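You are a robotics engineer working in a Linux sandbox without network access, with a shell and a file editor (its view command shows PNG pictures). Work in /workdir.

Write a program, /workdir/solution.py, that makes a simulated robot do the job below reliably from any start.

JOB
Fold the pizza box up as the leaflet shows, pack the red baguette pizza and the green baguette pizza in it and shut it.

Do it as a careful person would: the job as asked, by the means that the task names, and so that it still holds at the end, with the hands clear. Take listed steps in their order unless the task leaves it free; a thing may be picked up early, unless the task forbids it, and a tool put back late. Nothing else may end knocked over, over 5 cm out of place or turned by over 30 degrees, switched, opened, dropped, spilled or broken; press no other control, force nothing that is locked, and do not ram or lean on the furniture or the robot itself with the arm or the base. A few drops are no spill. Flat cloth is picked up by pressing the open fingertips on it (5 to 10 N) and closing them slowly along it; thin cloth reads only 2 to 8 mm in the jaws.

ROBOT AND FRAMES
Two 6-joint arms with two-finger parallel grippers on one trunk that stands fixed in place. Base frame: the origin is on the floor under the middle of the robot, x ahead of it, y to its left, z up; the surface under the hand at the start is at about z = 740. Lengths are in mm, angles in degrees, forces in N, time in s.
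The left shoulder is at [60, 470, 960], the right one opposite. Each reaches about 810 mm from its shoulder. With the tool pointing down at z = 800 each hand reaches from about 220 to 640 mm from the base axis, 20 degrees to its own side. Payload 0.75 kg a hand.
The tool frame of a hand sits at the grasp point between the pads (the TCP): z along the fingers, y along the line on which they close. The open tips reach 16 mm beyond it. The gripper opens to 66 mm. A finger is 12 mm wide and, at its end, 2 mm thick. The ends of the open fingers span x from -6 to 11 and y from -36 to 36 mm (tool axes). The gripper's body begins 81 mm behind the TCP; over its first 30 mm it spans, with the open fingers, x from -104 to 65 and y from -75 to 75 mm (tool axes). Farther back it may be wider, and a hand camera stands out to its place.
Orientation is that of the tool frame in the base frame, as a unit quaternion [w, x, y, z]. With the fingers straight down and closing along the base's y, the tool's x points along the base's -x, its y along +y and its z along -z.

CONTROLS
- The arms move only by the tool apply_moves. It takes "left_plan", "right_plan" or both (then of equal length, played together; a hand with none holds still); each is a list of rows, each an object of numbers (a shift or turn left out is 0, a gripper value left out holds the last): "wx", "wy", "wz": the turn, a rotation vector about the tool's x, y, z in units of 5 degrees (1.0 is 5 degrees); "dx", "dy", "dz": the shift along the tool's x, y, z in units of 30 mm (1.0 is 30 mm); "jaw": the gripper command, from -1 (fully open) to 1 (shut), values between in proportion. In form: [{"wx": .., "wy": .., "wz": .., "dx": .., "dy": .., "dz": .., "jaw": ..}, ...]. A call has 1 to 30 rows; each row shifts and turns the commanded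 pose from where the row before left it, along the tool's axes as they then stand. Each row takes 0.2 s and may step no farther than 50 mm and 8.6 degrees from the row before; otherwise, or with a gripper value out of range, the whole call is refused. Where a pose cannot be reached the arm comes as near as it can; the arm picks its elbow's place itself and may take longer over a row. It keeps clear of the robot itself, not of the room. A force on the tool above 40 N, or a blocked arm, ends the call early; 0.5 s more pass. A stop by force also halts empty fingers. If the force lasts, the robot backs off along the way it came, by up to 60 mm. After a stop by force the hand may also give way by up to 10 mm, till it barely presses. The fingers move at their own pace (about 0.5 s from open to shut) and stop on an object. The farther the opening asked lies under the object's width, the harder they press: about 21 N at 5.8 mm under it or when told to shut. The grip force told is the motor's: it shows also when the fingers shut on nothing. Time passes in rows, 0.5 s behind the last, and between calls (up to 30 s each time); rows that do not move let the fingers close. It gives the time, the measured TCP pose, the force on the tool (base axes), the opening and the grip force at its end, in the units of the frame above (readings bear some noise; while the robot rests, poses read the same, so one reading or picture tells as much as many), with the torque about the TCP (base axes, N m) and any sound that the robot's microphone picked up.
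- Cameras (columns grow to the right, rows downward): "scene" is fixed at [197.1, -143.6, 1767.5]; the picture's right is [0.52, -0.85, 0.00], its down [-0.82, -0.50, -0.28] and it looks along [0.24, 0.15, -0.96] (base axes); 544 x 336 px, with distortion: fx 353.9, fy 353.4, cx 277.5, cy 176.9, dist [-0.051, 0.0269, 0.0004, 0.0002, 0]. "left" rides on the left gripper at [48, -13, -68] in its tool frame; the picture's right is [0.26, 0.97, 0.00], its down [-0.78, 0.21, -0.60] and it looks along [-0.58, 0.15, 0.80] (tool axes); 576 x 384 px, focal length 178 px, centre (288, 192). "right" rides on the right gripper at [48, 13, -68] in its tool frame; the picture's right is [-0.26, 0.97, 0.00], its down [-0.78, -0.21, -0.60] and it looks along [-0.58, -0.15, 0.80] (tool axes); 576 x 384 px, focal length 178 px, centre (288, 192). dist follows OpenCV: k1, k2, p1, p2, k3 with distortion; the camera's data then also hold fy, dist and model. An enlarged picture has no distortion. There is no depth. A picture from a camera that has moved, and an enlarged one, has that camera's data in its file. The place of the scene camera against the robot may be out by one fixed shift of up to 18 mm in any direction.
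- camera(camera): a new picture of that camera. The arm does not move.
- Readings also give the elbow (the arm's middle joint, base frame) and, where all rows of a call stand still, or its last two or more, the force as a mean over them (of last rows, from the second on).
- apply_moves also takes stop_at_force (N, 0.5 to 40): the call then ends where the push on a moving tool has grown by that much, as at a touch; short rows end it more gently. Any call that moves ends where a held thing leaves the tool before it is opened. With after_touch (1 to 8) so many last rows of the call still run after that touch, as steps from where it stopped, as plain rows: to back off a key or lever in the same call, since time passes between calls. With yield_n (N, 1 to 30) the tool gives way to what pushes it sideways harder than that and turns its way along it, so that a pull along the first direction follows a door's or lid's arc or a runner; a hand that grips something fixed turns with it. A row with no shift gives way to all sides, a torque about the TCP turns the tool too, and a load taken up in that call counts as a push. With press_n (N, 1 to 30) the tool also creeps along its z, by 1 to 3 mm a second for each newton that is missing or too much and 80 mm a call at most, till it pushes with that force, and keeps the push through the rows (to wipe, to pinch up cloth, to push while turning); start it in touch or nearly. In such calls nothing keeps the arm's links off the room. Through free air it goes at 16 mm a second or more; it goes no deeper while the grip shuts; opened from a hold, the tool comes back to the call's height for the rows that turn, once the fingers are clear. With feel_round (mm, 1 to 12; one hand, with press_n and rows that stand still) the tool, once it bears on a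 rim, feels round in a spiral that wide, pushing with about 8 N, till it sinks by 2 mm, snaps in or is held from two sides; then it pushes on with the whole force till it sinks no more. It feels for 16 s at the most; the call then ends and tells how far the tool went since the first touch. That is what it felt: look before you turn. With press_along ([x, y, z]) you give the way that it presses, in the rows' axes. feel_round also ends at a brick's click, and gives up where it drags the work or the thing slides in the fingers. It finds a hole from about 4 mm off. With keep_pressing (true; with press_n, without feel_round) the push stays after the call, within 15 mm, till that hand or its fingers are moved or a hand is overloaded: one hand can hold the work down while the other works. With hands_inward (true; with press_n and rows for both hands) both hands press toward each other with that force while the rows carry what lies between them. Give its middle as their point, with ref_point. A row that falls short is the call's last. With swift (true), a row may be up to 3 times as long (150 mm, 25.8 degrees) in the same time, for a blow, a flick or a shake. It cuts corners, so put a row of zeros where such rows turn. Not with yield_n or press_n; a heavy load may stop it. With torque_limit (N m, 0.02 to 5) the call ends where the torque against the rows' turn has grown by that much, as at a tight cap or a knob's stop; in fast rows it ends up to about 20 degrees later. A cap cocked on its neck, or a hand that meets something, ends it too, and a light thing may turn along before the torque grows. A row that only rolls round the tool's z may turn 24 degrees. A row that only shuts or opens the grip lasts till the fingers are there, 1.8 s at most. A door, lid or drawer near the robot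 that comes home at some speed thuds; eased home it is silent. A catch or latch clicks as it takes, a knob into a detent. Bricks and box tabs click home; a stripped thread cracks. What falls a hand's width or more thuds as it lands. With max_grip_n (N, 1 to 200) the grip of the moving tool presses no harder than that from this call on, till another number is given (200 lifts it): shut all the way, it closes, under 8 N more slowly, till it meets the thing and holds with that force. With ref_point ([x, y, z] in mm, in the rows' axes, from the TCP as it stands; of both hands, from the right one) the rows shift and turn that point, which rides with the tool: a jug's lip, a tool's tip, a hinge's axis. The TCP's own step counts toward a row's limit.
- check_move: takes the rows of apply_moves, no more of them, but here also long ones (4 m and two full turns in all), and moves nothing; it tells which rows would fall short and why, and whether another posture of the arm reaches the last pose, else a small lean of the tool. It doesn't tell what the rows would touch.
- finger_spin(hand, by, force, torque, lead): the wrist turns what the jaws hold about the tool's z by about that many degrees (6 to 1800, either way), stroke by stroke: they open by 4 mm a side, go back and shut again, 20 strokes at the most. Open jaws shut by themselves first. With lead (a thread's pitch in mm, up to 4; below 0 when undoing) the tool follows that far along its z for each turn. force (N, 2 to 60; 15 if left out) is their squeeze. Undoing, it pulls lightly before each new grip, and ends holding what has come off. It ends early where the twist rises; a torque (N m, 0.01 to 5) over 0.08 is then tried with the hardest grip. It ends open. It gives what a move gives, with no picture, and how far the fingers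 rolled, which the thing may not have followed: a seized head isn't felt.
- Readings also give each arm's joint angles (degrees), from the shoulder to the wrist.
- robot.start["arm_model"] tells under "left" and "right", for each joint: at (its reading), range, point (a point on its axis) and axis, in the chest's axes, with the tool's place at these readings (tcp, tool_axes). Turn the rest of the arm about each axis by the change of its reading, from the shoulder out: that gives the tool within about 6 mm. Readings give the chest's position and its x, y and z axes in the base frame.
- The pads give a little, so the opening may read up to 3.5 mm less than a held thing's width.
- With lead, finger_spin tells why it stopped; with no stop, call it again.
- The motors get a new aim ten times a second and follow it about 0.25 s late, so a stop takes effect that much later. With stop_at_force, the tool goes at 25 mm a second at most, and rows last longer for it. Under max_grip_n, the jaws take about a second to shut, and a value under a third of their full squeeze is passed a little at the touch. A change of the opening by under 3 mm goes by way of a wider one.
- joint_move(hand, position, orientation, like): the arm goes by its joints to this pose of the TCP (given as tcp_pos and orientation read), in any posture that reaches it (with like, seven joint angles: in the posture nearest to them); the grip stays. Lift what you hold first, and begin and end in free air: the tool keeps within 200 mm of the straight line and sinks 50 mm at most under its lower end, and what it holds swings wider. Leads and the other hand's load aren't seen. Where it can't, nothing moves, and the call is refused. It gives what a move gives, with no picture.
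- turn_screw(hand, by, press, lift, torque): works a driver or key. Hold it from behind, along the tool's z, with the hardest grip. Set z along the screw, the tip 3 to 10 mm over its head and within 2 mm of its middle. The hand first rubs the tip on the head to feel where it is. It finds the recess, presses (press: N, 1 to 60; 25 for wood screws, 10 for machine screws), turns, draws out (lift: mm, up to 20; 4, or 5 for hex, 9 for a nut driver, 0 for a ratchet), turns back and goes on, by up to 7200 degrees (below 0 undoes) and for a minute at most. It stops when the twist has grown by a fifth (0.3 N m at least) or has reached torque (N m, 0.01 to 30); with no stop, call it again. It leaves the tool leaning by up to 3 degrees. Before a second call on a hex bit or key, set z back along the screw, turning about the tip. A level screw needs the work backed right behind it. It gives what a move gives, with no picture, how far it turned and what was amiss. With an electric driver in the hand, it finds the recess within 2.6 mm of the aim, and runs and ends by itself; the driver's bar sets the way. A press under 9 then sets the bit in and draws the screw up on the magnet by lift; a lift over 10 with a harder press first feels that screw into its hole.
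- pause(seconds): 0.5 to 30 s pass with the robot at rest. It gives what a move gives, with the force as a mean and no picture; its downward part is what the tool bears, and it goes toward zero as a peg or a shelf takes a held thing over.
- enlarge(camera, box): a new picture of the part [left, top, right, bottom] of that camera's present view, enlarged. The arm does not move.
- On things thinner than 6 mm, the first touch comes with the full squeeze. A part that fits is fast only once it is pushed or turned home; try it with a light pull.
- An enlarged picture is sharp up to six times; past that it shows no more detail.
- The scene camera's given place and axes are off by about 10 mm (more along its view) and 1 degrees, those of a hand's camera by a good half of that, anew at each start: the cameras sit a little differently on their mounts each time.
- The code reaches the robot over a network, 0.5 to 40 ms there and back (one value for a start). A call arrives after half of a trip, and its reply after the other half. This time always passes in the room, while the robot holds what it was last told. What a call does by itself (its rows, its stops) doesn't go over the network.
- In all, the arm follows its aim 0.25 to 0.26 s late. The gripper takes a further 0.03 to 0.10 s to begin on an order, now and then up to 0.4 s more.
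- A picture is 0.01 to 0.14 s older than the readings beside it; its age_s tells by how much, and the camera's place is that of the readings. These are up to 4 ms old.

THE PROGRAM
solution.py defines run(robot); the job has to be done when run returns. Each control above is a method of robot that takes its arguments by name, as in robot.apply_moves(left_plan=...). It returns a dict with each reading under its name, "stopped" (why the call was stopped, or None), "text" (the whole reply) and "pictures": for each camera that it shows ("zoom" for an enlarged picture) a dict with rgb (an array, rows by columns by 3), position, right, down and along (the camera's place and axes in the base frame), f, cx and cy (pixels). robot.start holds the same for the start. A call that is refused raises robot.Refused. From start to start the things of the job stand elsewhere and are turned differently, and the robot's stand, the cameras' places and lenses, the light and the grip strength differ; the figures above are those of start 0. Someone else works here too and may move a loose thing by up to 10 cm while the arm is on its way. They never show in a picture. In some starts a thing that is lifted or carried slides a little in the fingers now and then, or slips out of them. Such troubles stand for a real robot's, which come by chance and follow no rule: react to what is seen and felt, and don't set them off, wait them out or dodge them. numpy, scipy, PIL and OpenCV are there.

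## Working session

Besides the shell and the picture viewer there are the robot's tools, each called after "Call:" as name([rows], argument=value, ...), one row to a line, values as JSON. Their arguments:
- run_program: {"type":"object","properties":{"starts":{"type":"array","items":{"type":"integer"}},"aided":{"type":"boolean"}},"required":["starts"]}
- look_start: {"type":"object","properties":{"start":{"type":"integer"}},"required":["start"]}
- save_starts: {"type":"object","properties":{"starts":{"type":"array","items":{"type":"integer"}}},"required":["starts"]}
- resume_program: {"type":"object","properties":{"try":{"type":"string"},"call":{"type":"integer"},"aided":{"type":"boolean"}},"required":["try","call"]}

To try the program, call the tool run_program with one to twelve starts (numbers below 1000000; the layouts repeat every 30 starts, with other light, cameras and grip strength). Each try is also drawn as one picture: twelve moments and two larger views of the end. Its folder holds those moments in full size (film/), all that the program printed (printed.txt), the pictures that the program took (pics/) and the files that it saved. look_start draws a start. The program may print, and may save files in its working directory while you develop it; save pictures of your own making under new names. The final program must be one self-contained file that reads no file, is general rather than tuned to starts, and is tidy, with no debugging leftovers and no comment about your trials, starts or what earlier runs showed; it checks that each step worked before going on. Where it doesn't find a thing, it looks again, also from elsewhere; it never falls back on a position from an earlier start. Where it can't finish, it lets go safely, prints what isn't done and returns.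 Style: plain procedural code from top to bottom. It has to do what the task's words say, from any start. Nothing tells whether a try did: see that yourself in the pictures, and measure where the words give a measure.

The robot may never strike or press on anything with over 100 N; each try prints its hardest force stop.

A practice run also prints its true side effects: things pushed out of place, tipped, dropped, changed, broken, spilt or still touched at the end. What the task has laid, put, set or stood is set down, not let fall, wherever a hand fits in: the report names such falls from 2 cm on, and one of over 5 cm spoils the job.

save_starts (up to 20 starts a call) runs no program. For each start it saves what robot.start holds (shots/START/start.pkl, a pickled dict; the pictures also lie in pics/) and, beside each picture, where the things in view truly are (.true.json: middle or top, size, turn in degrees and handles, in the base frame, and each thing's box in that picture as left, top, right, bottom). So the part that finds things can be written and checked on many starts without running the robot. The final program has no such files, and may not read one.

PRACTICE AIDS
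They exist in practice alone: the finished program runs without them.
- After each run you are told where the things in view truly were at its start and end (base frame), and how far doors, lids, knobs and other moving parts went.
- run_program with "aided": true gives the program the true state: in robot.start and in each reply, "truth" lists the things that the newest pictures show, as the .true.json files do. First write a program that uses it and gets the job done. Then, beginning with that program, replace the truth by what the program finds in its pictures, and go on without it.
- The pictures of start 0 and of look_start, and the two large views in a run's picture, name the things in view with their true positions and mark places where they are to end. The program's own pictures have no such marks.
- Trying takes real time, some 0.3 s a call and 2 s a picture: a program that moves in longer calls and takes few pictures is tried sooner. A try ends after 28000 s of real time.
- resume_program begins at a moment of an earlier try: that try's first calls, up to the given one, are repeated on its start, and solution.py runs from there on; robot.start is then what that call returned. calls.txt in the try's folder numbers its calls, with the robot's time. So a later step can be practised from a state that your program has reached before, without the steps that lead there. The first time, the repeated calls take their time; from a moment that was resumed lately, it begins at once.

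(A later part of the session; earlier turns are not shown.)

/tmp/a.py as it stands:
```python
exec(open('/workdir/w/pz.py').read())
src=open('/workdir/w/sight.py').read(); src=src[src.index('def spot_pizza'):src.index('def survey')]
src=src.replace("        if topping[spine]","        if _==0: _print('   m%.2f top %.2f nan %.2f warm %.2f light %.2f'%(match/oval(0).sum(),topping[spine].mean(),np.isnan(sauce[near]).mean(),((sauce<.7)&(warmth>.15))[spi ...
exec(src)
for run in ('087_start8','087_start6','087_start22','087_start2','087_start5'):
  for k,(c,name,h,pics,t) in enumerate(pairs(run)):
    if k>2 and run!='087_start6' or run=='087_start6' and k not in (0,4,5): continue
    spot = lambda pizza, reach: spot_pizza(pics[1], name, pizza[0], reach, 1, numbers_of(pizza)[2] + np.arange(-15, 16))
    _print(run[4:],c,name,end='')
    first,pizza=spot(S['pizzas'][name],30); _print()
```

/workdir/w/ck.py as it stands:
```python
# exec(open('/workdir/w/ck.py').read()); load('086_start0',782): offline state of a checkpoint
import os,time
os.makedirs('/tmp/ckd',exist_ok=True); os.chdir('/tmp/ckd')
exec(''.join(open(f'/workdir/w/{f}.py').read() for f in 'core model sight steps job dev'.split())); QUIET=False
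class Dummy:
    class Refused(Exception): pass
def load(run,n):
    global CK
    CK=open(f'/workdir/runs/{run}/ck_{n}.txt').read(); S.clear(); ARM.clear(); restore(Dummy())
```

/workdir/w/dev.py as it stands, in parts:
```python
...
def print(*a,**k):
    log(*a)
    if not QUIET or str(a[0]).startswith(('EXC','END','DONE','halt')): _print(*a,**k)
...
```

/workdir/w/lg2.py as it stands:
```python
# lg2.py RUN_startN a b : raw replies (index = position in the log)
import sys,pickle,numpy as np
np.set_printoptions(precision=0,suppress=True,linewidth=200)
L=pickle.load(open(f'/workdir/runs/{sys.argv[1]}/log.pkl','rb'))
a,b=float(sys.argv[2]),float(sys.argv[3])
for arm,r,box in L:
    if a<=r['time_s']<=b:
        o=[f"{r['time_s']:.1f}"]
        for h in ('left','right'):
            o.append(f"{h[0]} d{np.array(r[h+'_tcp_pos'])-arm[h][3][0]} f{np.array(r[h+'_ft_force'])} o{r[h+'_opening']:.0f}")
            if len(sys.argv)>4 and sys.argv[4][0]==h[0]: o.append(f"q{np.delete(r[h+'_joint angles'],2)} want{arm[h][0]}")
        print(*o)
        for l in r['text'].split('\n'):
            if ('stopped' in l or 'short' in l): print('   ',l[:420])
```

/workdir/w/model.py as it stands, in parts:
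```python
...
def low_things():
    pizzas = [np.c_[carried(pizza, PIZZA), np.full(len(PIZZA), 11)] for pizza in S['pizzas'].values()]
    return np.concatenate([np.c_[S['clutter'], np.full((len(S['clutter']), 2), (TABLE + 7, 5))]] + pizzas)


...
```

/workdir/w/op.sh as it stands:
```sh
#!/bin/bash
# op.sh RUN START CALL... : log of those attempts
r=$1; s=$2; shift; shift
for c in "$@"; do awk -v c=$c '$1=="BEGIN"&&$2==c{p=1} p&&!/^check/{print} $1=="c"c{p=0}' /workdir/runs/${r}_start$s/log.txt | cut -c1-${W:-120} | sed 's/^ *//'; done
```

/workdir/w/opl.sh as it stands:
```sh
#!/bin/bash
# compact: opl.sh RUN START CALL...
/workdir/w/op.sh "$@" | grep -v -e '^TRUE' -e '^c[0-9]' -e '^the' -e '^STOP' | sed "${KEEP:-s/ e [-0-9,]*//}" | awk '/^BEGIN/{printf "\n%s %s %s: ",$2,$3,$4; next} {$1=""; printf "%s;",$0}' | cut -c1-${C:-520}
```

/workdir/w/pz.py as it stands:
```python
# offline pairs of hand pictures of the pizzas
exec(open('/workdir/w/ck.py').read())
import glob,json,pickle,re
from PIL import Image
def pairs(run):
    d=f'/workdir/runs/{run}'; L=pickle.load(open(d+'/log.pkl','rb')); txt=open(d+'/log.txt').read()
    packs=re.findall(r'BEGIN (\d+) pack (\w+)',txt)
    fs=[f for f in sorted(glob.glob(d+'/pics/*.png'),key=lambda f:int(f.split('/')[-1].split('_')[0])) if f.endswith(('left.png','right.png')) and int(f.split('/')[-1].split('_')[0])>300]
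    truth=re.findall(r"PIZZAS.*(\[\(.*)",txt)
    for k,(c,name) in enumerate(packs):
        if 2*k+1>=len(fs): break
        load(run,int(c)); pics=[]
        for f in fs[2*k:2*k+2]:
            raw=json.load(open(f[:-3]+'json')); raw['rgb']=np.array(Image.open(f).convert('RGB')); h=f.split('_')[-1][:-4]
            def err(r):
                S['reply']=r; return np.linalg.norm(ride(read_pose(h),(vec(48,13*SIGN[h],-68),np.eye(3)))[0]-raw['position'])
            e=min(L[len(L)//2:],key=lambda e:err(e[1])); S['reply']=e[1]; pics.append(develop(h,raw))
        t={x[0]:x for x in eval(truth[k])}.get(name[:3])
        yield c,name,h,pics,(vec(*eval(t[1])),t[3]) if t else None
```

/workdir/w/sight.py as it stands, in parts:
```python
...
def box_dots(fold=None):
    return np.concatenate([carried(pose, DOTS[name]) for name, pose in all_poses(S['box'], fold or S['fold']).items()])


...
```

View /workdir/runs/087_start6/film.png

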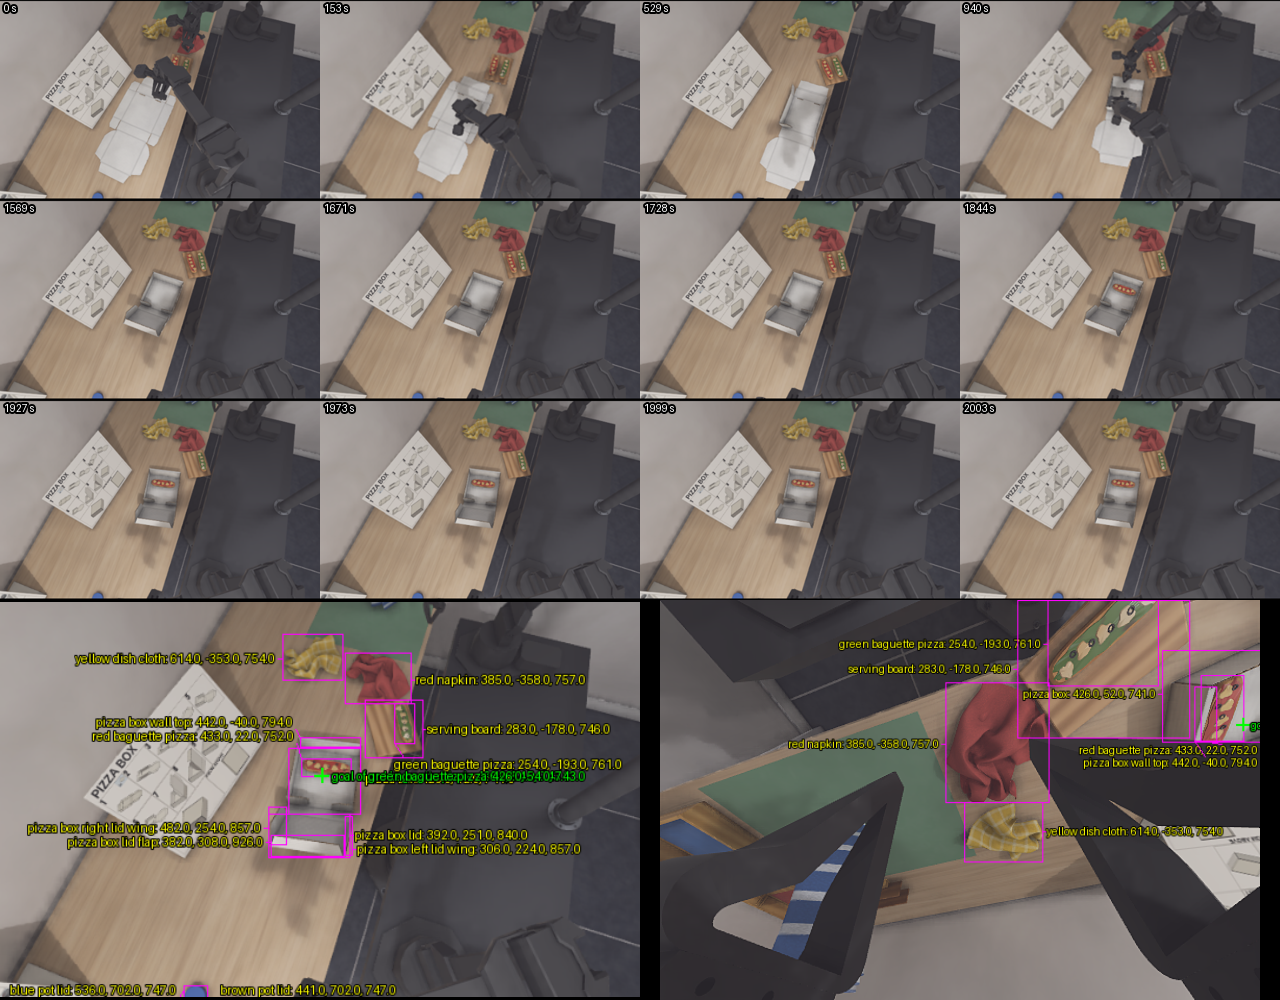

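```bash
cd /workdir; sed -i 's/for _ in range(5):\\n//' /tmp/a.py; sed -i 's/if _==0: _print/_print/' /tmp/a.py; python3 /tmp/a.py 2>&1 | cut -c1-110; python3 - <<'E'
import json,glob
for s in (0,6,9):
    t=json.load(open(glob.glob(f'/workdir/shots/{s}/pics/*scene*.true.json')[0])); t=t['things'] if isinstance(t,dict) else t
    print([ (x['name'],x.get('size'),x.get('centre'),x.get('yaw')) for x in t if 'board' in x['name']])
exec(open('/workdir/w/ck.py').read())
ims=[]
for run,n in (('087_start6',212),('087_start3',340),('087_start4',163),('087_start2',115)):
    load(run,n); im=np.full((350,450,3),255,np.uint8)
    px=lambda p:(int((500-p[1])/2),int((800-p[0])/2))
    for p in box_dots(): cv2.circle(im,px(p),1,(180,180,180),-1)
    for p in low_things(): cv2.circle(im,px(p),1,(0,0,255),-1)
    ims.append(im)
cv2.imwrite('/tmp/t.png',np.vstack([np.hstack(ims[:2]),np.hstack(ims[2:])]))
E
```

```text
start8 743 red   m0.57 top 0.66 nan 0.00 warm 0.68 light 0.67
start8 767 green   m0.54 top 0.39 nan 0.15 warm 0.46 light 0.49
start8 783 green   m0.50 top 0.55 nan 0.15 warm 0.62 light 0.56   m0.00 top 0.00 nan 0.00 warm 1.00 light 0.00
start6 771 red   m0.40 top 0.52 nan 0.28 warm 0.55 light 0.52   m0.04 top 0.57 nan 0.08 warm 0.97 light 0.57
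start6 843 red   m0.54 top 0.70 nan 0.00 warm 0.72 light 0.70
start6 882 green   m0.56 top 0.36 nan 0.14 warm 0.42 light 0.53
start22 649 red   m0.57 top 0.67 nan 0.00 warm 0.70 light 0.67
start22 673 green   m0.55 top 0.41 nan 0.13 warm 0.47 light 0.54
start22 689 green   m0.56 top 0.41 nan 0.14 warm 0.47 light 0.53
start2 654 red   m0.56 top 0.64 nan 0.11 warm 0.67 light 0.64
start2 678 red   m0.56 top 0.62 nan 0.11 warm 0.66 light 0.62
start2 713 green   m0.57 top 0.43 nan 0.14 warm 0.50 light 0.52
start5 793 red   m0.56 top 0.68 nan 0.03 warm 0.69 light 0.68
start5 819 green   m0.62 top 0.53 nan 0.00 warm 0.58 light 0.59
start5 838 green   m0.69 top 0.20 nan 0.00 warm 0.21 light 0.51
[('serving board', [140.0, 190.0, 12.0], [445.0, -256.0, 746.0], 98.0)]
[('serving board', [140.0, 190.0, 12.0], [374.0, -109.0, 746.0], 2.0)]
[('serving board', [140.0, 190.0, 12.0], [399.0, -121.0, 746.0], 85.0)]
```

View /tmp/t.png

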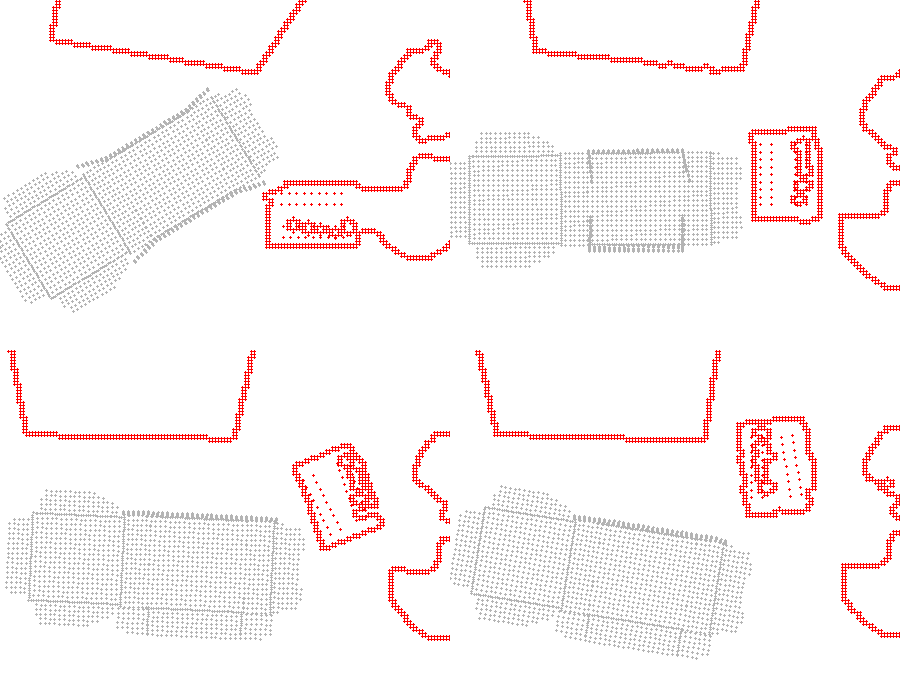

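```bash
cd /workdir; python3 w/lg2.py 087_start6 $(sed -n '432p' runs/087_start6/calls.txt | cut -d' ' -f2) $(sed -n '439p' runs/087_start6/calls.txt | cut -d' ' -f2) | cut -c1-110; grep BEGIN runs/086_start13/log.txt | tail -1; W=140 w/op.sh 086 13 $(grep BEGIN runs/086_start13/log.txt | tail -1 | cut -d' ' -f2); for s in 1 2 3 5 6 8 22; do KEEP='s/ e [-0-9,]*//;s/ f [-0-9,]*//' C=700 w/opl.sh 087 $s $(grep 'BEGIN.*wall' runs/087_start$s/log.txt | tail -1 | cut -d' ' -f2) | sed 's/.* held [^;]*;\(.*shut\)/\1/' | cut -c1-20 >/dev/null; done
```

```text
939.9 l d[ 13. -10.  23.] f[ 1. -1. 22.] o0 r d[-7. -0. -5.] f[-3. -2.  3.] o42
940.9 l d[ 13. -10.  23.] f[ 1. -1. 24.] o0 r d[-4.  0. -3.] f[-2. -1.  4.] o39
941.9 l d[ 13. -10.  23.] f[ 1.  1. 22.] o0 r d[-2. -0.  1.] f[-3. -3.  7.] o32
943.4 l d[ 13. -10.  23.] f[ 0. -1. 24.] o0 r d[-2. -2. -4.] f[-1. -0.  3.] o29
944.3 l d[ 13. -10.  23.] f[ 1. -0. 23.] o0 r d[-3. -1. -4.] f[-2. -1.  3.] o25
946.8 l d[ 13. -10.  23.] f[ 1. -0. 24.] o0 r d[ -8.   4. -14.] f[4. 7. 2.] o20
947.8 l d[ 13. -10.  24.] f[-0. -0. -1.] o0 r d[-5. -1. -5.] f[2. 1. 0.] o22
    stopped in row 1 (left hand): the force on the tool passed its limit at 40 N (the readings are from after 
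949.0 l d[ -4.   4. -10.] f[0. 0. 0.] o0 r d[-5. -1. -6.] f[-1. -2.  0.] o20
    stopped (right hand): the held thing left the tool; the commanded pose is now the measured one
BEGIN 965 lid
BEGIN 965 lid
r clamps 5,-93,21 e 1,0,2 f -2,-2,6 o 8,33 
l  0,188,203 e 0,3,-3 f 0,1,-2 o 0,24 lid=10
l  -1,80,220 e 1,3,0 f -2,2,0 o 0,24 B=84 lid=14
l  1,41,172 e 0,-1,0 f 0,1,2 o 0,24 B=90 lid=26
l  0,32,145 e 0,0,1 f 1,1,2 o 0,25 lid=36
l  0,26,123 e 0,0,1 f 2,1,3 o 0,24 lid=46 fw=87
l  -1,23,107 e 1,-1,2 f -1,0,3 o 0,24 lid=55 nw=88
l  -1,18,93 e 1,1,0 f 0,-1,2 o 0,24 lid=64
l  0,17,92 e 0,1,0 f 0,-1,2 o 0,24 
r  -7,-108,86 e 1,-2,0 f -4,-2,0 o 0,23 
l  1,17,92 e -1,0,-1 f -1,3,7 o 0,24 flap=80
r  -3,-97,78 e -2,3,4 f -4,-6,-1 o 0,23 
l  2,17,93 e -1,-1,-3 f -3,5,10 o 0,24 flap=98
r  -3,-82,73 e -2,1,3 f 0,-3,-3 o 0,24 
l  1,15,85 e -1,0,-1 f -2,2,9 o 0,24 lid=70
r  -6,-84,62 e 0,2,7 f 5,1,-4 o 0,24 
l  0,16,74 e 0,-1,3 f 0,2,4 o 0,24 B=89 lid=79 flap=104
r  -9,-81,60 e 3,-2,4 f 3,1,-2 o 0,24 
l  -1,17,66 e 1,-3,6 f 1,1,3 o 0,24 fbe=92 lid=86 flap=91
r  -7,-82,61 e 2,-2,2 f 5,1,1 o 0,24 
l  -1,16,65 e 1,-2,3 f -1,2,5 o 0,24 
r  -6,-82,65 e 1,-3,-3 f 4,2,-2 o 0,24 
l  -1,14,60 e 0,-1,3 f -1,1,3 o 0,24 fbe=90 lid=89
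r  -2,-122,76 e -3,3,-5 f 3,2,-1 o 0,24 
l  0,13,54 e 0,-1,2 f 0,-1,3 o 0,24 lid=92 flap=88
r  -4,-129,83 e -1,0,-2 f 2,2,-2 o 0,23 
l  0,13,54 e 0,-1,2 f 0,1,3 o 0,24 
r  -4,-129,83 e -1,0,-2 f 3,3,-1 o 0,24 
l held 0,13,53 e 0,-1,3 f -1,1,3 o 0,24 
l off 3,40,105 e -2,1,-7 f 2,-1,-2 o 0,24 lid=94 flap=86
TRUE [402, 100, 741] 2.0 ns=90 fs=90? nfe=90? ffe=90? nbe=90 fbe=90 F=90? T=93? I=87? B=88 lid=94 nw=88 fw=88? flap=86?
c965 lid l6 404,104,2 q80 F=83 I=83 B=94 lid=88 flap=88 !fbe:90/96 B:88/94 lid:94/88 pose [-0.3  5.8 -0.6]
```

```bash
cd /workdir; for s in 1 2 3 5 6 8 22; do echo -n "$s: "; w/op.sh 087 $s $(grep 'BEGIN.*wall' runs/087_start$s/log.txt | tail -1 | cut -d' ' -f2) | awk '/shut/{p=1} p&&/^[lr] /{o=$2":"$9; if($2=="shut"||$2=="eased") o=substr($2,1,1)$9; else o=$2; for(i=10;i<=NF;i++) o=o" "$i; printf "%s; ",o} /click/{printf "CLICK; "} /STOP/{printf "STOP; "}'; echo; done
```

```text
1: STOP; STOP; STOP; s13,18 T=71 I=102; s8,27 I=110; e9,8; 4 I=108; 13 T=75 I=105; CLICK; 21 T=81 I=99; 26 F=90 T=87 I=93; held T=91 I=90; 
2: STOP; s19,26 T=84 I=81; s17,19 T=78 I=90; s8,29 T=71 I=110; e9,8; 4 T=76 I=104; CLICK; 13 T=81 I=100; 21; 26 T=89 I=91; held T=95 I=86; 
3: STOP; STOP; STOP; STOP; s16,21 T=77 I=93; s12,23 T=71 I=103; s8,32 F=90 I=109; e9,6 T=75 I=106; 4; CLICK; 13 T=81 I=100; 21; 26; held T=86 I=95; 
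5: s19,26 F=89 T=85 I=80; s15,21 T=76 I=94; s8,29 I=104; e9,8 T=80 I=101; CLICK; 4; 13; 21 T=88 I=93; 
6: STOP; s14,33 T=74 I=97; s8,33 T=70 I=110; e9,6 T=74 I=106; 4 T=80 I=101; CLICK; 13 t1; 21 T=82 I=98; 26 T=88 I=93; held T=94 I=87; 
8: STOP; STOP; STOP; STOP; STOP; s20,24 T=87 I=78; s17,23 T=80 I=88; s14,16 T=72 I=100; s8,23 T=70 I=110; e9,7 T=73 I=107; 4 t1 T=77 I=103; CLICK; 13 t1 T=80 I=100; 21 t1 T=84 I=97; 26 T=89 I=92; held T=95 I=86; 
22: STOP; STOP; s19,24 T=85 I=80; s16,17 T=77 I=92; s8,26 T=70 I=110; e9,5 T=79 I=102; CLICK; 4; 13 T=80 I=100; 21 T=84 I=97; 26 T=88 I=93; held T=90 I=91; 
```

```bash
cd /workdir; sed -n '/^def support/,/^SAUCE/p' w/sight.py | head -90; sed -n '/^def rest_places/,/^def look/p' w/sight.py; cat w/ed.py; grep -n "finger_force\|opening" w/mock.py | cut -c1-220
```

```text
def support(pic, box, fold, within=1.2):
    """For each expected border point, its panel and how well the picture bears it out (0 to 1)."""
    panel, _, uv, across = borders(pic, box, fold)
    off, clear = steps_at(pic, uv, across, 2 * within)
    return panel, clear * np.exp(-(off / within) ** 2)


def merit(pic, box, fold, within=1.2):
    return (support(pic, box, fold, within)[1] - 0.3).sum()


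def fit_box(pic, box, fold, doubt, radii):
    """Draws the box's place and folds to the borders in the picture. Doubt tells how far each fold may be out."""
    free = [name for name in doubt if doubt[name] > 0]
    first, spread = np.r_[numbers_of(box), [fold[n] for n in free]], vec(30, 30, 8, *[doubt[n] for n in free])
    state = lambda x: (box_pose(x[:3]), {**fold, **dict(zip(free, x[3:]))})
    x = first
    for radius in radii:
        panel, flat, uv, across = borders(pic, *state(x))
        off, clear = steps_at(pic, uv, across, radius)

        def errors(x):
            p, R = (np.array(part)[panel] for part in zip(*all_poses(*state(x)).values()))
            pixels = project(pic, pic['eye'], p + np.einsum('nij,nj->ni', R, flat))[0]
            return ((pixels - uv) * across).sum(1) - off

        slopes = np.array([errors(x + 0.01 * d) - errors(x) for d in np.eye(len(x))]).T / 0.01
        step = np.zeros(len(x))
        for scale in np.geomspace(radius, radius / 4, 4):
            weight = clear / (1 + ((slopes @ step - off) / scale) ** 2) / (2 * scale) ** 2
            step = np.linalg.solve(slopes.T * weight @ slopes + np.diag(spread ** -2), slopes.T @ (weight * off) - (x - first) / spread ** 2)
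        x = x + step
    return state(x)


def box_dots(fold=None):
    return np.concatenate([carried(pose, DOTS[name]) for name, pose in all_poses(S['box'], fold or S['fold']).items()])


def shadow_of_box(pic, grid):
    """The cells of a grid that the box covers in the picture."""
    met = cast(pic['eye'][0], grid.reshape(-1, 3) - pic['eye'][0], all_poses(S['box'], S['fold']))[1]
    return np.uint8(met.reshape(grid.shape[:2]))


def grown(mask, cells):
    return cv2.dilate(np.uint8(mask), cv2.getStructuringElement(cv2.MORPH_ELLIPSE, (2 * cells + 1, 2 * cells + 1)))


def spot_box(pic, reach, most):
    """Roughly where the box's pale shape lies, within some reach and turn of where it was."""
    half = int(np.linalg.norm(box_dots() - S['box'][0], axis=1).max() / 4) + 12
    inside = shadow_of_box(pic, level_grid(S['box'][0], half, 4)).astype(int)
    template = 0.3 * inside + (grown(1 - inside, 6) & inside) - (grown(inside, 6) - inside)
    grid = level_grid(S['box'][0], half + reach // 4, 4)
    top = np.clip((sample(pic, pic['white'], grid) - 0.45) / 0.15, -1, 1)
    return box_pose(search(top, grid, template, np.arange(-most, most + 1, 3))[1] + (0, 0, box_numbers()[2]))


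def follow_box(pic, beliefs, worked, trust):
    """The box's place and folds that explain the picture best. The first belief is trusted more than others."""
    hoped = beliefs[0][1]
    doubt = {name: 10 if name in worked else 3 if angle > 2 else 0.5 for name, angle in hoped.items() if name != 'base'}
    worth = lambda state, within=1.2: merit(pic, *state, within) - sum(
        (trust if name in worked else 20) * min(1, ((state[1][name] - hoped[name]) / 22) ** 2)
        + 100 * (state[1][name] < (-60 if name in EARS else -3)) for name in doubt)
    best = max((fit_box(pic, *belief, doubt, (6, 4, 2.5, 2)) for belief in beliefs), key=worth)
    for names in HINGES if borne_out(pic, *best) > 0.35 else ():
        panel, borne = support(pic, *best, 2)
        borne = borne[np.isin(panel, [list(PANELS).index(n) for n in family(names[0])])]
        if (len(borne) > 5 and borne.mean() < 0.55) or (len(names) == 1 and names[0] in worked):
            spread = np.arange(40 * len(names) ** 2)[:, None] * vec(0.618034, 0.754878, 0.569840)[:len(names)] % 1
            guesses = [(best[0], {**best[1], **dict(zip(names, 165 * part - 45 if names[0] in EARS else 120 * part))}) for part in spread]
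            guesses.sort(key=lambda state: -worth(state, 1 + len(names)))
            loose = {**doubt, **dict.fromkeys(names, 10)}
            best = max([best] + [fit_box(pic, *guess, loose, (6, 4, 2)) for guess in guesses[:3 * len(names)]], key=worth)
    return best


def borne_out(pic, box, fold):
    borne = support(pic, box, fold, 1.5)[1]
    return borne.sum() / max(len(borne), 40)


# ---------------------------------------------------------------- seeing the pizzas and the rest of the table

SAUCE = 15          # heights over a pizza's underside
def rest_places(h):
    """Postures at the hand's own side, those first that hide least of the table's middle from the scene camera."""
    eye = develop('scene', S['robot'].start['pictures']['scene'])['eye'][0]
    points, found = level_grid(vec(420, 120, TABLE), 15, 30)[9:22].reshape(-1, 3), []
    for x, y, z in product((270, 330, 400), (400, 470, 540, 620), (1000, 1080)):
        q, margin = joints_for(h, (vec(x, -y * SIGN[h], z), axes(-UP, vec(0, 1, 0))), np.zeros(6))
        if margin > 10:
            found.append((hidden(eye, points, whole_arm(h, q)).sum() + y / 25 + z / 25, q))
    return [q for _, q in sorted(found, key=lambda entry: entry[0])]


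def look(before, trust):
class Ed:
    def __init__(s,f): s.p=f'/workdir/w/{f}.py'; s.s=open(s.p).read()
    def rep(s,a,b):
        assert s.s.count(a)==1,(s.s.count(a),a); s.s=s.s.replace(a,b); s.save()
    def cut(s,a,b,new):
        i=s.s.index(a); j=s.s.index(b,i); s.s=s.s[:i]+new+s.s[j:]; s.save()
    def save(s): open(s.p,'w').write(s.s)
13:            r.update({h+'_tcp_pos':s.pose[h][0],h+'_orientation':[w,x,y,z],h+'_joint angles':[g*q[0],q[1],0,q[2],g*q[3],q[4],g*q[5]],h+'_opening':s.o[h],h+'_finger_force':17,h+'_ft_force':-ARM.get(h,{}).get('push',np.
39:    go(**{h: swing(h, ARM[h]['park'], opening=66) for h in HANDS}); S['calibration']=0,0,0,box_numbers()
```

```bash
cd /workdir; ls; wc w/core.py w/model.py w/sight.py w/steps.py w/job.py w/dev.py; cat w/core.py
```

```text
__pycache__
pics
runs
shots
solution.py
start0
w
  359  1682 12168 w/core.py
  222  1440  9699 w/model.py
  485  3445 25262 w/sight.py
  752  4703 33999 w/steps.py
  168   746  5990 w/job.py
  121   585  7588 w/dev.py
 2107 12601 94706 total
import re
from contextlib import suppress
from itertools import islice, product, tee

import cv2
import numpy as np
from scipy.ndimage import median_filter
from scipy.optimize import least_squares
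from scipy.spatial import cKDTree
from scipy.spatial.distance import cdist
from scipy.spatial.transform import Rotation

HANDS = ('left', 'right')
SIGN = {'left': -1.0, 'right': 1.0}
TABLE = 740.0
CARD = 2.8
S = {}      # the robot, its last reply and what is known of the things
ARM = {}    # for each hand: calibration, wanted joint angles, last command


class Trouble(Exception):
    """A step that cannot be finished."""


# ---------------------------------------------------------------- geometry

def vec(*x):
    return np.array(x, float)


UP = vec(0, 0, 1)


def unit(v):
    return np.asarray(v, float) / np.linalg.norm(v)


def sin(deg):
    return np.sin(np.radians(deg))


def cos(deg):
    return np.cos(np.radians(deg))


def rot_x(a):
    c, s = cos(a), sin(a)
    return np.array([[1, 0, 0], [0, c, -s], [0, s, c]])


def rot_y(a):
    c, s = cos(a), sin(a)
    return np.array([[c, 0, s], [0, 1, 0], [-s, 0, c]])


def rot_z(a):
    c, s = cos(a), sin(a)
    return np.array([[c, -s, 0], [s, c, 0], [0, 0, 1]])


def turn(w):
    """The matrix of a rotation vector in degrees."""
    return cv2.Rodrigues(np.radians(np.asarray(w, float)))[0]


def turn_of(R):
    return np.degrees(Rotation.from_matrix(R).as_rotvec())


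def axes(z, y):
    """Tool axes with the fingers along z, closing as nearly along y as they can."""
    z = unit(z)
    y = unit(y - z * np.dot(y, z))
    return np.c_[np.cross(y, z), y, z]


def between(a, b, t):
    return a[0] + (b[0] - a[0]) * t, a[1] @ turn(turn_of(a[1].T @ b[1]) * t)


def ride(a, b):
    """The pose b, given in the frame a."""
    return a[0] + a[1] @ b[0], a[1] @ b[1]


def inverse(a):
    return -a[1].T @ a[0], a[1].T


def nudged(a, x):
    return a[0] + x[:3], turn(x[3:6]) @ a[1]


# ---------------------------------------------------------------- arm model

LIMITS = np.array([[-175, 175], [-104, 70], [18, 178], [-175, 175], [-105, 126], [-175, 175]], float)
DEADBAND = vec(0.25, 0.56, 0.47, 0.15, 0.12, 0.38)     # degrees lost to friction
STIFFNESS = vec(79, 246, 240, 54, 86, 17)              # N m / rad
HAND_LENGTH = 199.7


def shoulder(h):
    return vec(60, -470 * SIGN[h], 960)


def chain(root, q):
    """TCP, tool axes, elbow and wrist for six joint angles."""
    upper = rot_z(q[0]) @ rot_y(q[1])
    elbow = root + upper @ vec(60, 0, 300)
    fore = upper @ rot_y(q[2])
    wrist = elbow + fore[:, 2] * 300
    R = fore @ rot_z(q[3]) @ rot_y(q[4]) @ rot_z(q[5])
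    return wrist + R[:, 2] * HAND_LENGTH, R, elbow, wrist


def solve_chain(root, pose, near):
    """Joint angles for a pose and the margin to the nearest limit (negative: out of reach)."""
    d = pose[0] - pose[1][:, 2] * HAND_LENGTH - root
    r, far, upper = np.hypot(d[0], d[1]), np.linalg.norm(d), np.hypot(60, 300)
    bend = np.arccos(np.clip((far ** 2 - upper ** 2 - 300 ** 2) / (600 * upper), -1, 1))
    crank = np.arctan2(60, 300)
    lift = np.arctan2(r, d[2]) - np.arctan2(300 * np.sin(bend), upper + 300 * np.cos(bend)) - crank
    arm = np.degrees([np.arctan2(d[1], d[0]), lift, bend + crank])
    M = (rot_z(arm[0]) @ rot_y(arm[1] + arm[2])).T @ pose[1]
    options = [np.r_[arm, np.degrees([np.arctan2(s * M[1, 2], s * M[0, 2]), s * np.arccos(np.clip(M[2, 2], -1, 1)),
                                      np.arctan2(s * M[2, 1], -s * M[2, 0])])] for s in (1, -1)]
    room = lambda q: np.minimum(q - LIMITS[:, 0], LIMITS[:, 1] - q)
    q = min(options, key=lambda q: np.abs(q - near).sum() + 20 * np.maximum(8 - room(q)[3:], 0).sum())
    return np.clip(q, *LIMITS.T), min(np.delete(room(q), 2).min(), (upper + 299 - far) / 2)


def pose_of(h, q):
    return chain(ARM[h]['root'], q)[:2]


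def joints_for(h, pose, near=None):
    return solve_chain(ARM[h]['root'], pose, ARM[h]['q'] if near is None else near)


def read_pose(h):
    w, x, y, z = S['reply'][h + '_orientation']
    return vec(*S['reply'][h + '_tcp_pos']), Rotation.from_quat([x, y, z, w]).as_matrix()


def read_joints(h):
    j, s = S['reply'][h + '_joint angles'], SIGN[h]
    return vec(s * j[0], j[1], j[3], s * j[4], j[5], s * j[6])


def motor_joints(h):
    """The motors' angles, refined by the pose reading where the wrist allows it."""
    coarse = read_joints(h)
    fine = solve_chain(shoulder(h), read_pose(h), coarse)[0]
    return fine if np.abs(fine - coarse).max() < 1 else coarse


def true_pose(h):
    return pose_of(h, motor_joints(h) + ARM[h]['offset'])


def tip_now(h):
    p, R = true_pose(h)
    return p + R @ ARM[h]['tip']


def force(h):
    return vec(*S['reply'][h + '_ft_force'])


def torque(h):
    return vec(*S['reply'][h + '_wrist_torque']) * 1000


def give(h, q, push):
    """How far the joints give way (degrees) to the arm's weight and to a push of the tip."""
    root = ARM[h]['root']
    p, R, elbow, wrist = chain(root, q)
    fore = rot_z(q[0]) @ rot_y(q[1] + q[2])
    across = rot_z(q[0])[:, 1]
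    spin = np.array([UP, across, across, fore[:, 2], fore @ rot_z(q[3])[:, 1], R[:, 2]])
    origin = np.array([root, root, elbow, wrist, wrist, wrist])
    moment = lambda point, f: (np.cross(point - origin, f) * spin).sum(1)
    sag = moment(wrist + R[:, 2] * 90, -UP) * vec(0, 0.95 / 400, 0.55 / 300, 0.65 / 90, 0.35 / 90, 0)
    return sag - np.degrees(moment(p + R @ ARM[h]['tip'], push) / 1000 / STIFFNESS)


# ---------------------------------------------------------------- motion
# A way is a list of (joint angles, opening in mm or None, push of the tip in N or None).

def command(h, q, push):
    """The pose to command so that the soft arm really gets to q and pushes as asked."""
    a = ARM[h]
    a['lead'] = np.clip(a['lead'] + 4 * (q - a['q']), -DEADBAND, DEADBAND)
    a['q'] = q
    if push is not None:
        a['push'] = np.asarray(push, float)
    return chain(shoulder(h), q - a['offset'] + a['lead'] + a['bias'] - give(h, q, a['push']))[:2]


def rows_for(h, way):
    """The rows that play a way, and the hand's state after each."""
    rows, states = [], []
    for q, opening, push in way:
        a, b = ARM[h]['sent'], command(h, q, push)
        size = max(np.linalg.norm(b[0] - a[0]) / 48, np.linalg.norm(turn_of(a[1].T @ b[1])) / 8.3)
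        b = ARM[h]['sent'] = between(a, b, 1 / size) if size > 1 else b
        shift, w = a[1].T @ (b[0] - a[0]) / 30, turn_of(a[1].T @ b[1]) / 5
        row = dict(zip(('dx', 'dy', 'dz', 'wx', 'wy', 'wz'), map(float, np.r_[shift, w])))
        if opening is not None:
            row['jaw'] = float(np.clip(1 - opening / 33, -1, 1))
        rows.append(row)
        states.append(dict(ARM[h]))
    return rows, states


def note(reply):
    S['reply'] = reply
    S['clicks'] += reply['text'].count('click')


def resend(h):
    """Makes the robot's commanded pose the one noted here, by a joint move."""
    pose, q, s = ARM[h]['sent'], motor_joints(h), SIGN[h]
    x, y, z, w = Rotation.from_matrix(pose[1]).as_quat()
    note(S['robot'].joint_move(hand=h, position=pose[0].tolist(), orientation=[float(v) for v in (w, x, y, z)],
                               like=[float(v) for v in (s * q[0], q[1], 0, q[2], s * q[3], q[4], s * q[5])]))


def anchor(h):
    """Starts afresh from where the hand is."""
    ARM[h].update(q=motor_joints(h) + ARM[h]['offset'], lead=np.zeros(6), bias=np.zeros(6), extra=np.zeros(3))
    ARM[h]['sent'] = command(h, ARM[h]['q'], np.zeros(3))
    resend(h)


def go(left=None, right=None, carrying=False, **options):
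    """Plays the ways together. Card that slides out from between the fingers is no reason to stop."""
    ways = {h: list(w) for h, w in (('left', left), ('right', right)) if w}
    count, done = max(map(len, ways.values())), 0
    for way in ways.values():
        way += [(way[-1][0], None, None)] * (count - len(way))
    while done < count:
        plans = {h: rows_for(h, way[done:done + 30]) for h, way in ways.items()}
        note(S['robot'].apply_moves(**{h + '_plan': plans[h][0] for h in ways}, **options))
        stop = S['reply']['stopped'] or ''
        if 'left the tool' in stop and not carrying:
            row = min(int(re.search(r'\d+|$', stop).group() or 30), 30, count - done)
            for h in ways:
                ARM[h].update(plans[h][1][row - 1])
            for h in HANDS:
                resend(h)
            done += row
        elif stop or 'short by' in S['reply']['text']:
            for h in HANDS:
                anchor(h)
            raise Trouble(f"the arm stopped: {stop or 'it fell short'}")
        else:
            done += 30


def swing(h, *stops, opening=None):
    """A way through the stops that is straight in joint space."""
    way = []
    for q0, q1 in zip((ARM[h]['q'],) + stops, stops):
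        n = int(np.abs(q1 - q0).max() / 9) + 1
        while True:
            qs = np.linspace(q0, q1, n + 1)
            poses = [pose_of(h, q) for q in qs]
            if all(np.linalg.norm(a[0] - b[0]) < 32 and np.linalg.norm(turn_of(a[1].T @ b[1])) < 6
                   for a, b in zip(poses, poses[1:])):
                break
            n += 1 + n // 8
        way += [(q, opening, None) for q in qs[1:]]
    return way


def line(h, pose, opening=None, push=None, rows=1, after=None):
    """A straight way to the pose, over which the push changes evenly. It may go on from the end of another way."""
    q, _, old = after[-1] if after else (ARM[h]['q'], None, ARM[h]['push'])
    new = old if push is None else np.asarray(push, float)
    start, way = pose_of(h, q), list(after or [])
    size = max(np.linalg.norm(pose[0] - start[0]) / 28, np.linalg.norm(turn_of(start[1].T @ pose[1])) / 5.5,
               np.linalg.norm(new - old) / 9)
    n = max(rows, int(np.ceil(size)))
    for k in range(1, n + 1):
        q, margin = joints_for(h, between(start, pose, k / n), q)
        if margin < -8:
            raise Trouble(f'the {h} hand cannot reach {np.round(pose[0])}')
        way.append((q, opening, old + (new - old) * k / n))
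    return way


def wanted(h):
    return pose_of(h, ARM[h]['q'])


def move(h, *poses, opening=None, push=None, rows=1, **options):
    way = None
    for pose in poses:
        way = line(h, pose, opening, push, rows, way)
    go(**{h: way}, **options)


def shift(h, by, **how):
    p, R = wanted(h)
    move(h, (p + by, R), **how)


def at_tip(h, point, R):
    return point - R @ ARM[h]['tip'], R


def trim(h):
    """Learns what is left of the tracking error, in free air."""
    a = ARM[h]
    a['bias'] = np.clip(a['bias'] + a['q'] - a['offset'] - motor_joints(h), -1.5, 1.5)


def begin(robot):
    S.update(robot=robot, reply=robot.start, box=box_pose((420, 100, 0)), fold=dict.fromkeys(PANELS, 0.0),
             things=np.zeros((0, 4)), clutter=np.zeros((0, 2)), pizzas={}, packed={}, set={}, tried=[], squeeze=18, clicks=0)
    for h in HANDS:
        ARM[h] = dict(root=shoulder(h), offset=np.zeros(6), tip=vec(1, 0, 16))
        anchor(h)


# ---------------------------------------------------------------- the blank
# Box frame: u across the blank, v along it toward the lid, z up from the table.

HALF_OUTLINE = [
    (0, -207), (34, -207), (34, -209.8), (68, -209.8), (68, -207), (86, -207), (89, -156.6), (89, -150),
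    (92.3, -150), (92.3, -96), (95.2, -96), (95.2, -153), (133, -153), (143, -133), (143, -93.3), (144.7, -93.3),
    (144.7, 93.3), (143, 93.3), (143, 133), (133, 153), (95.2, 153), (95.2, 96), (92, 96), (92, 149.7),
    (87.2, 149.7), (87.2, 156), (98, 159), (106, 165), (114, 174), (123, 188), (132.8, 206), (132.8, 309.5),
    (87.2, 327), (87.2, 333), (83, 333.5), (71, 378.5), (0, 378.5)]


def box_point(u, v, z):
    return S['box'][0] + S['box'][1] @ vec(u, v, z)


def box_dir(u, v, z):
    return S['box'][1] @ vec(u, v, z)


def in_box(point):
    return (point - S['box'][0]) @ S['box'][1]


def box_pose(x):
    return vec(x[0], x[1], TABLE), rot_z(x[2])


def numbers_of(pose):
    return vec(*pose[0][:2], np.degrees(np.arctan2(pose[1][1, 0], pose[1][0, 0])))


def box_numbers():
    return numbers_of(S['box'])
```

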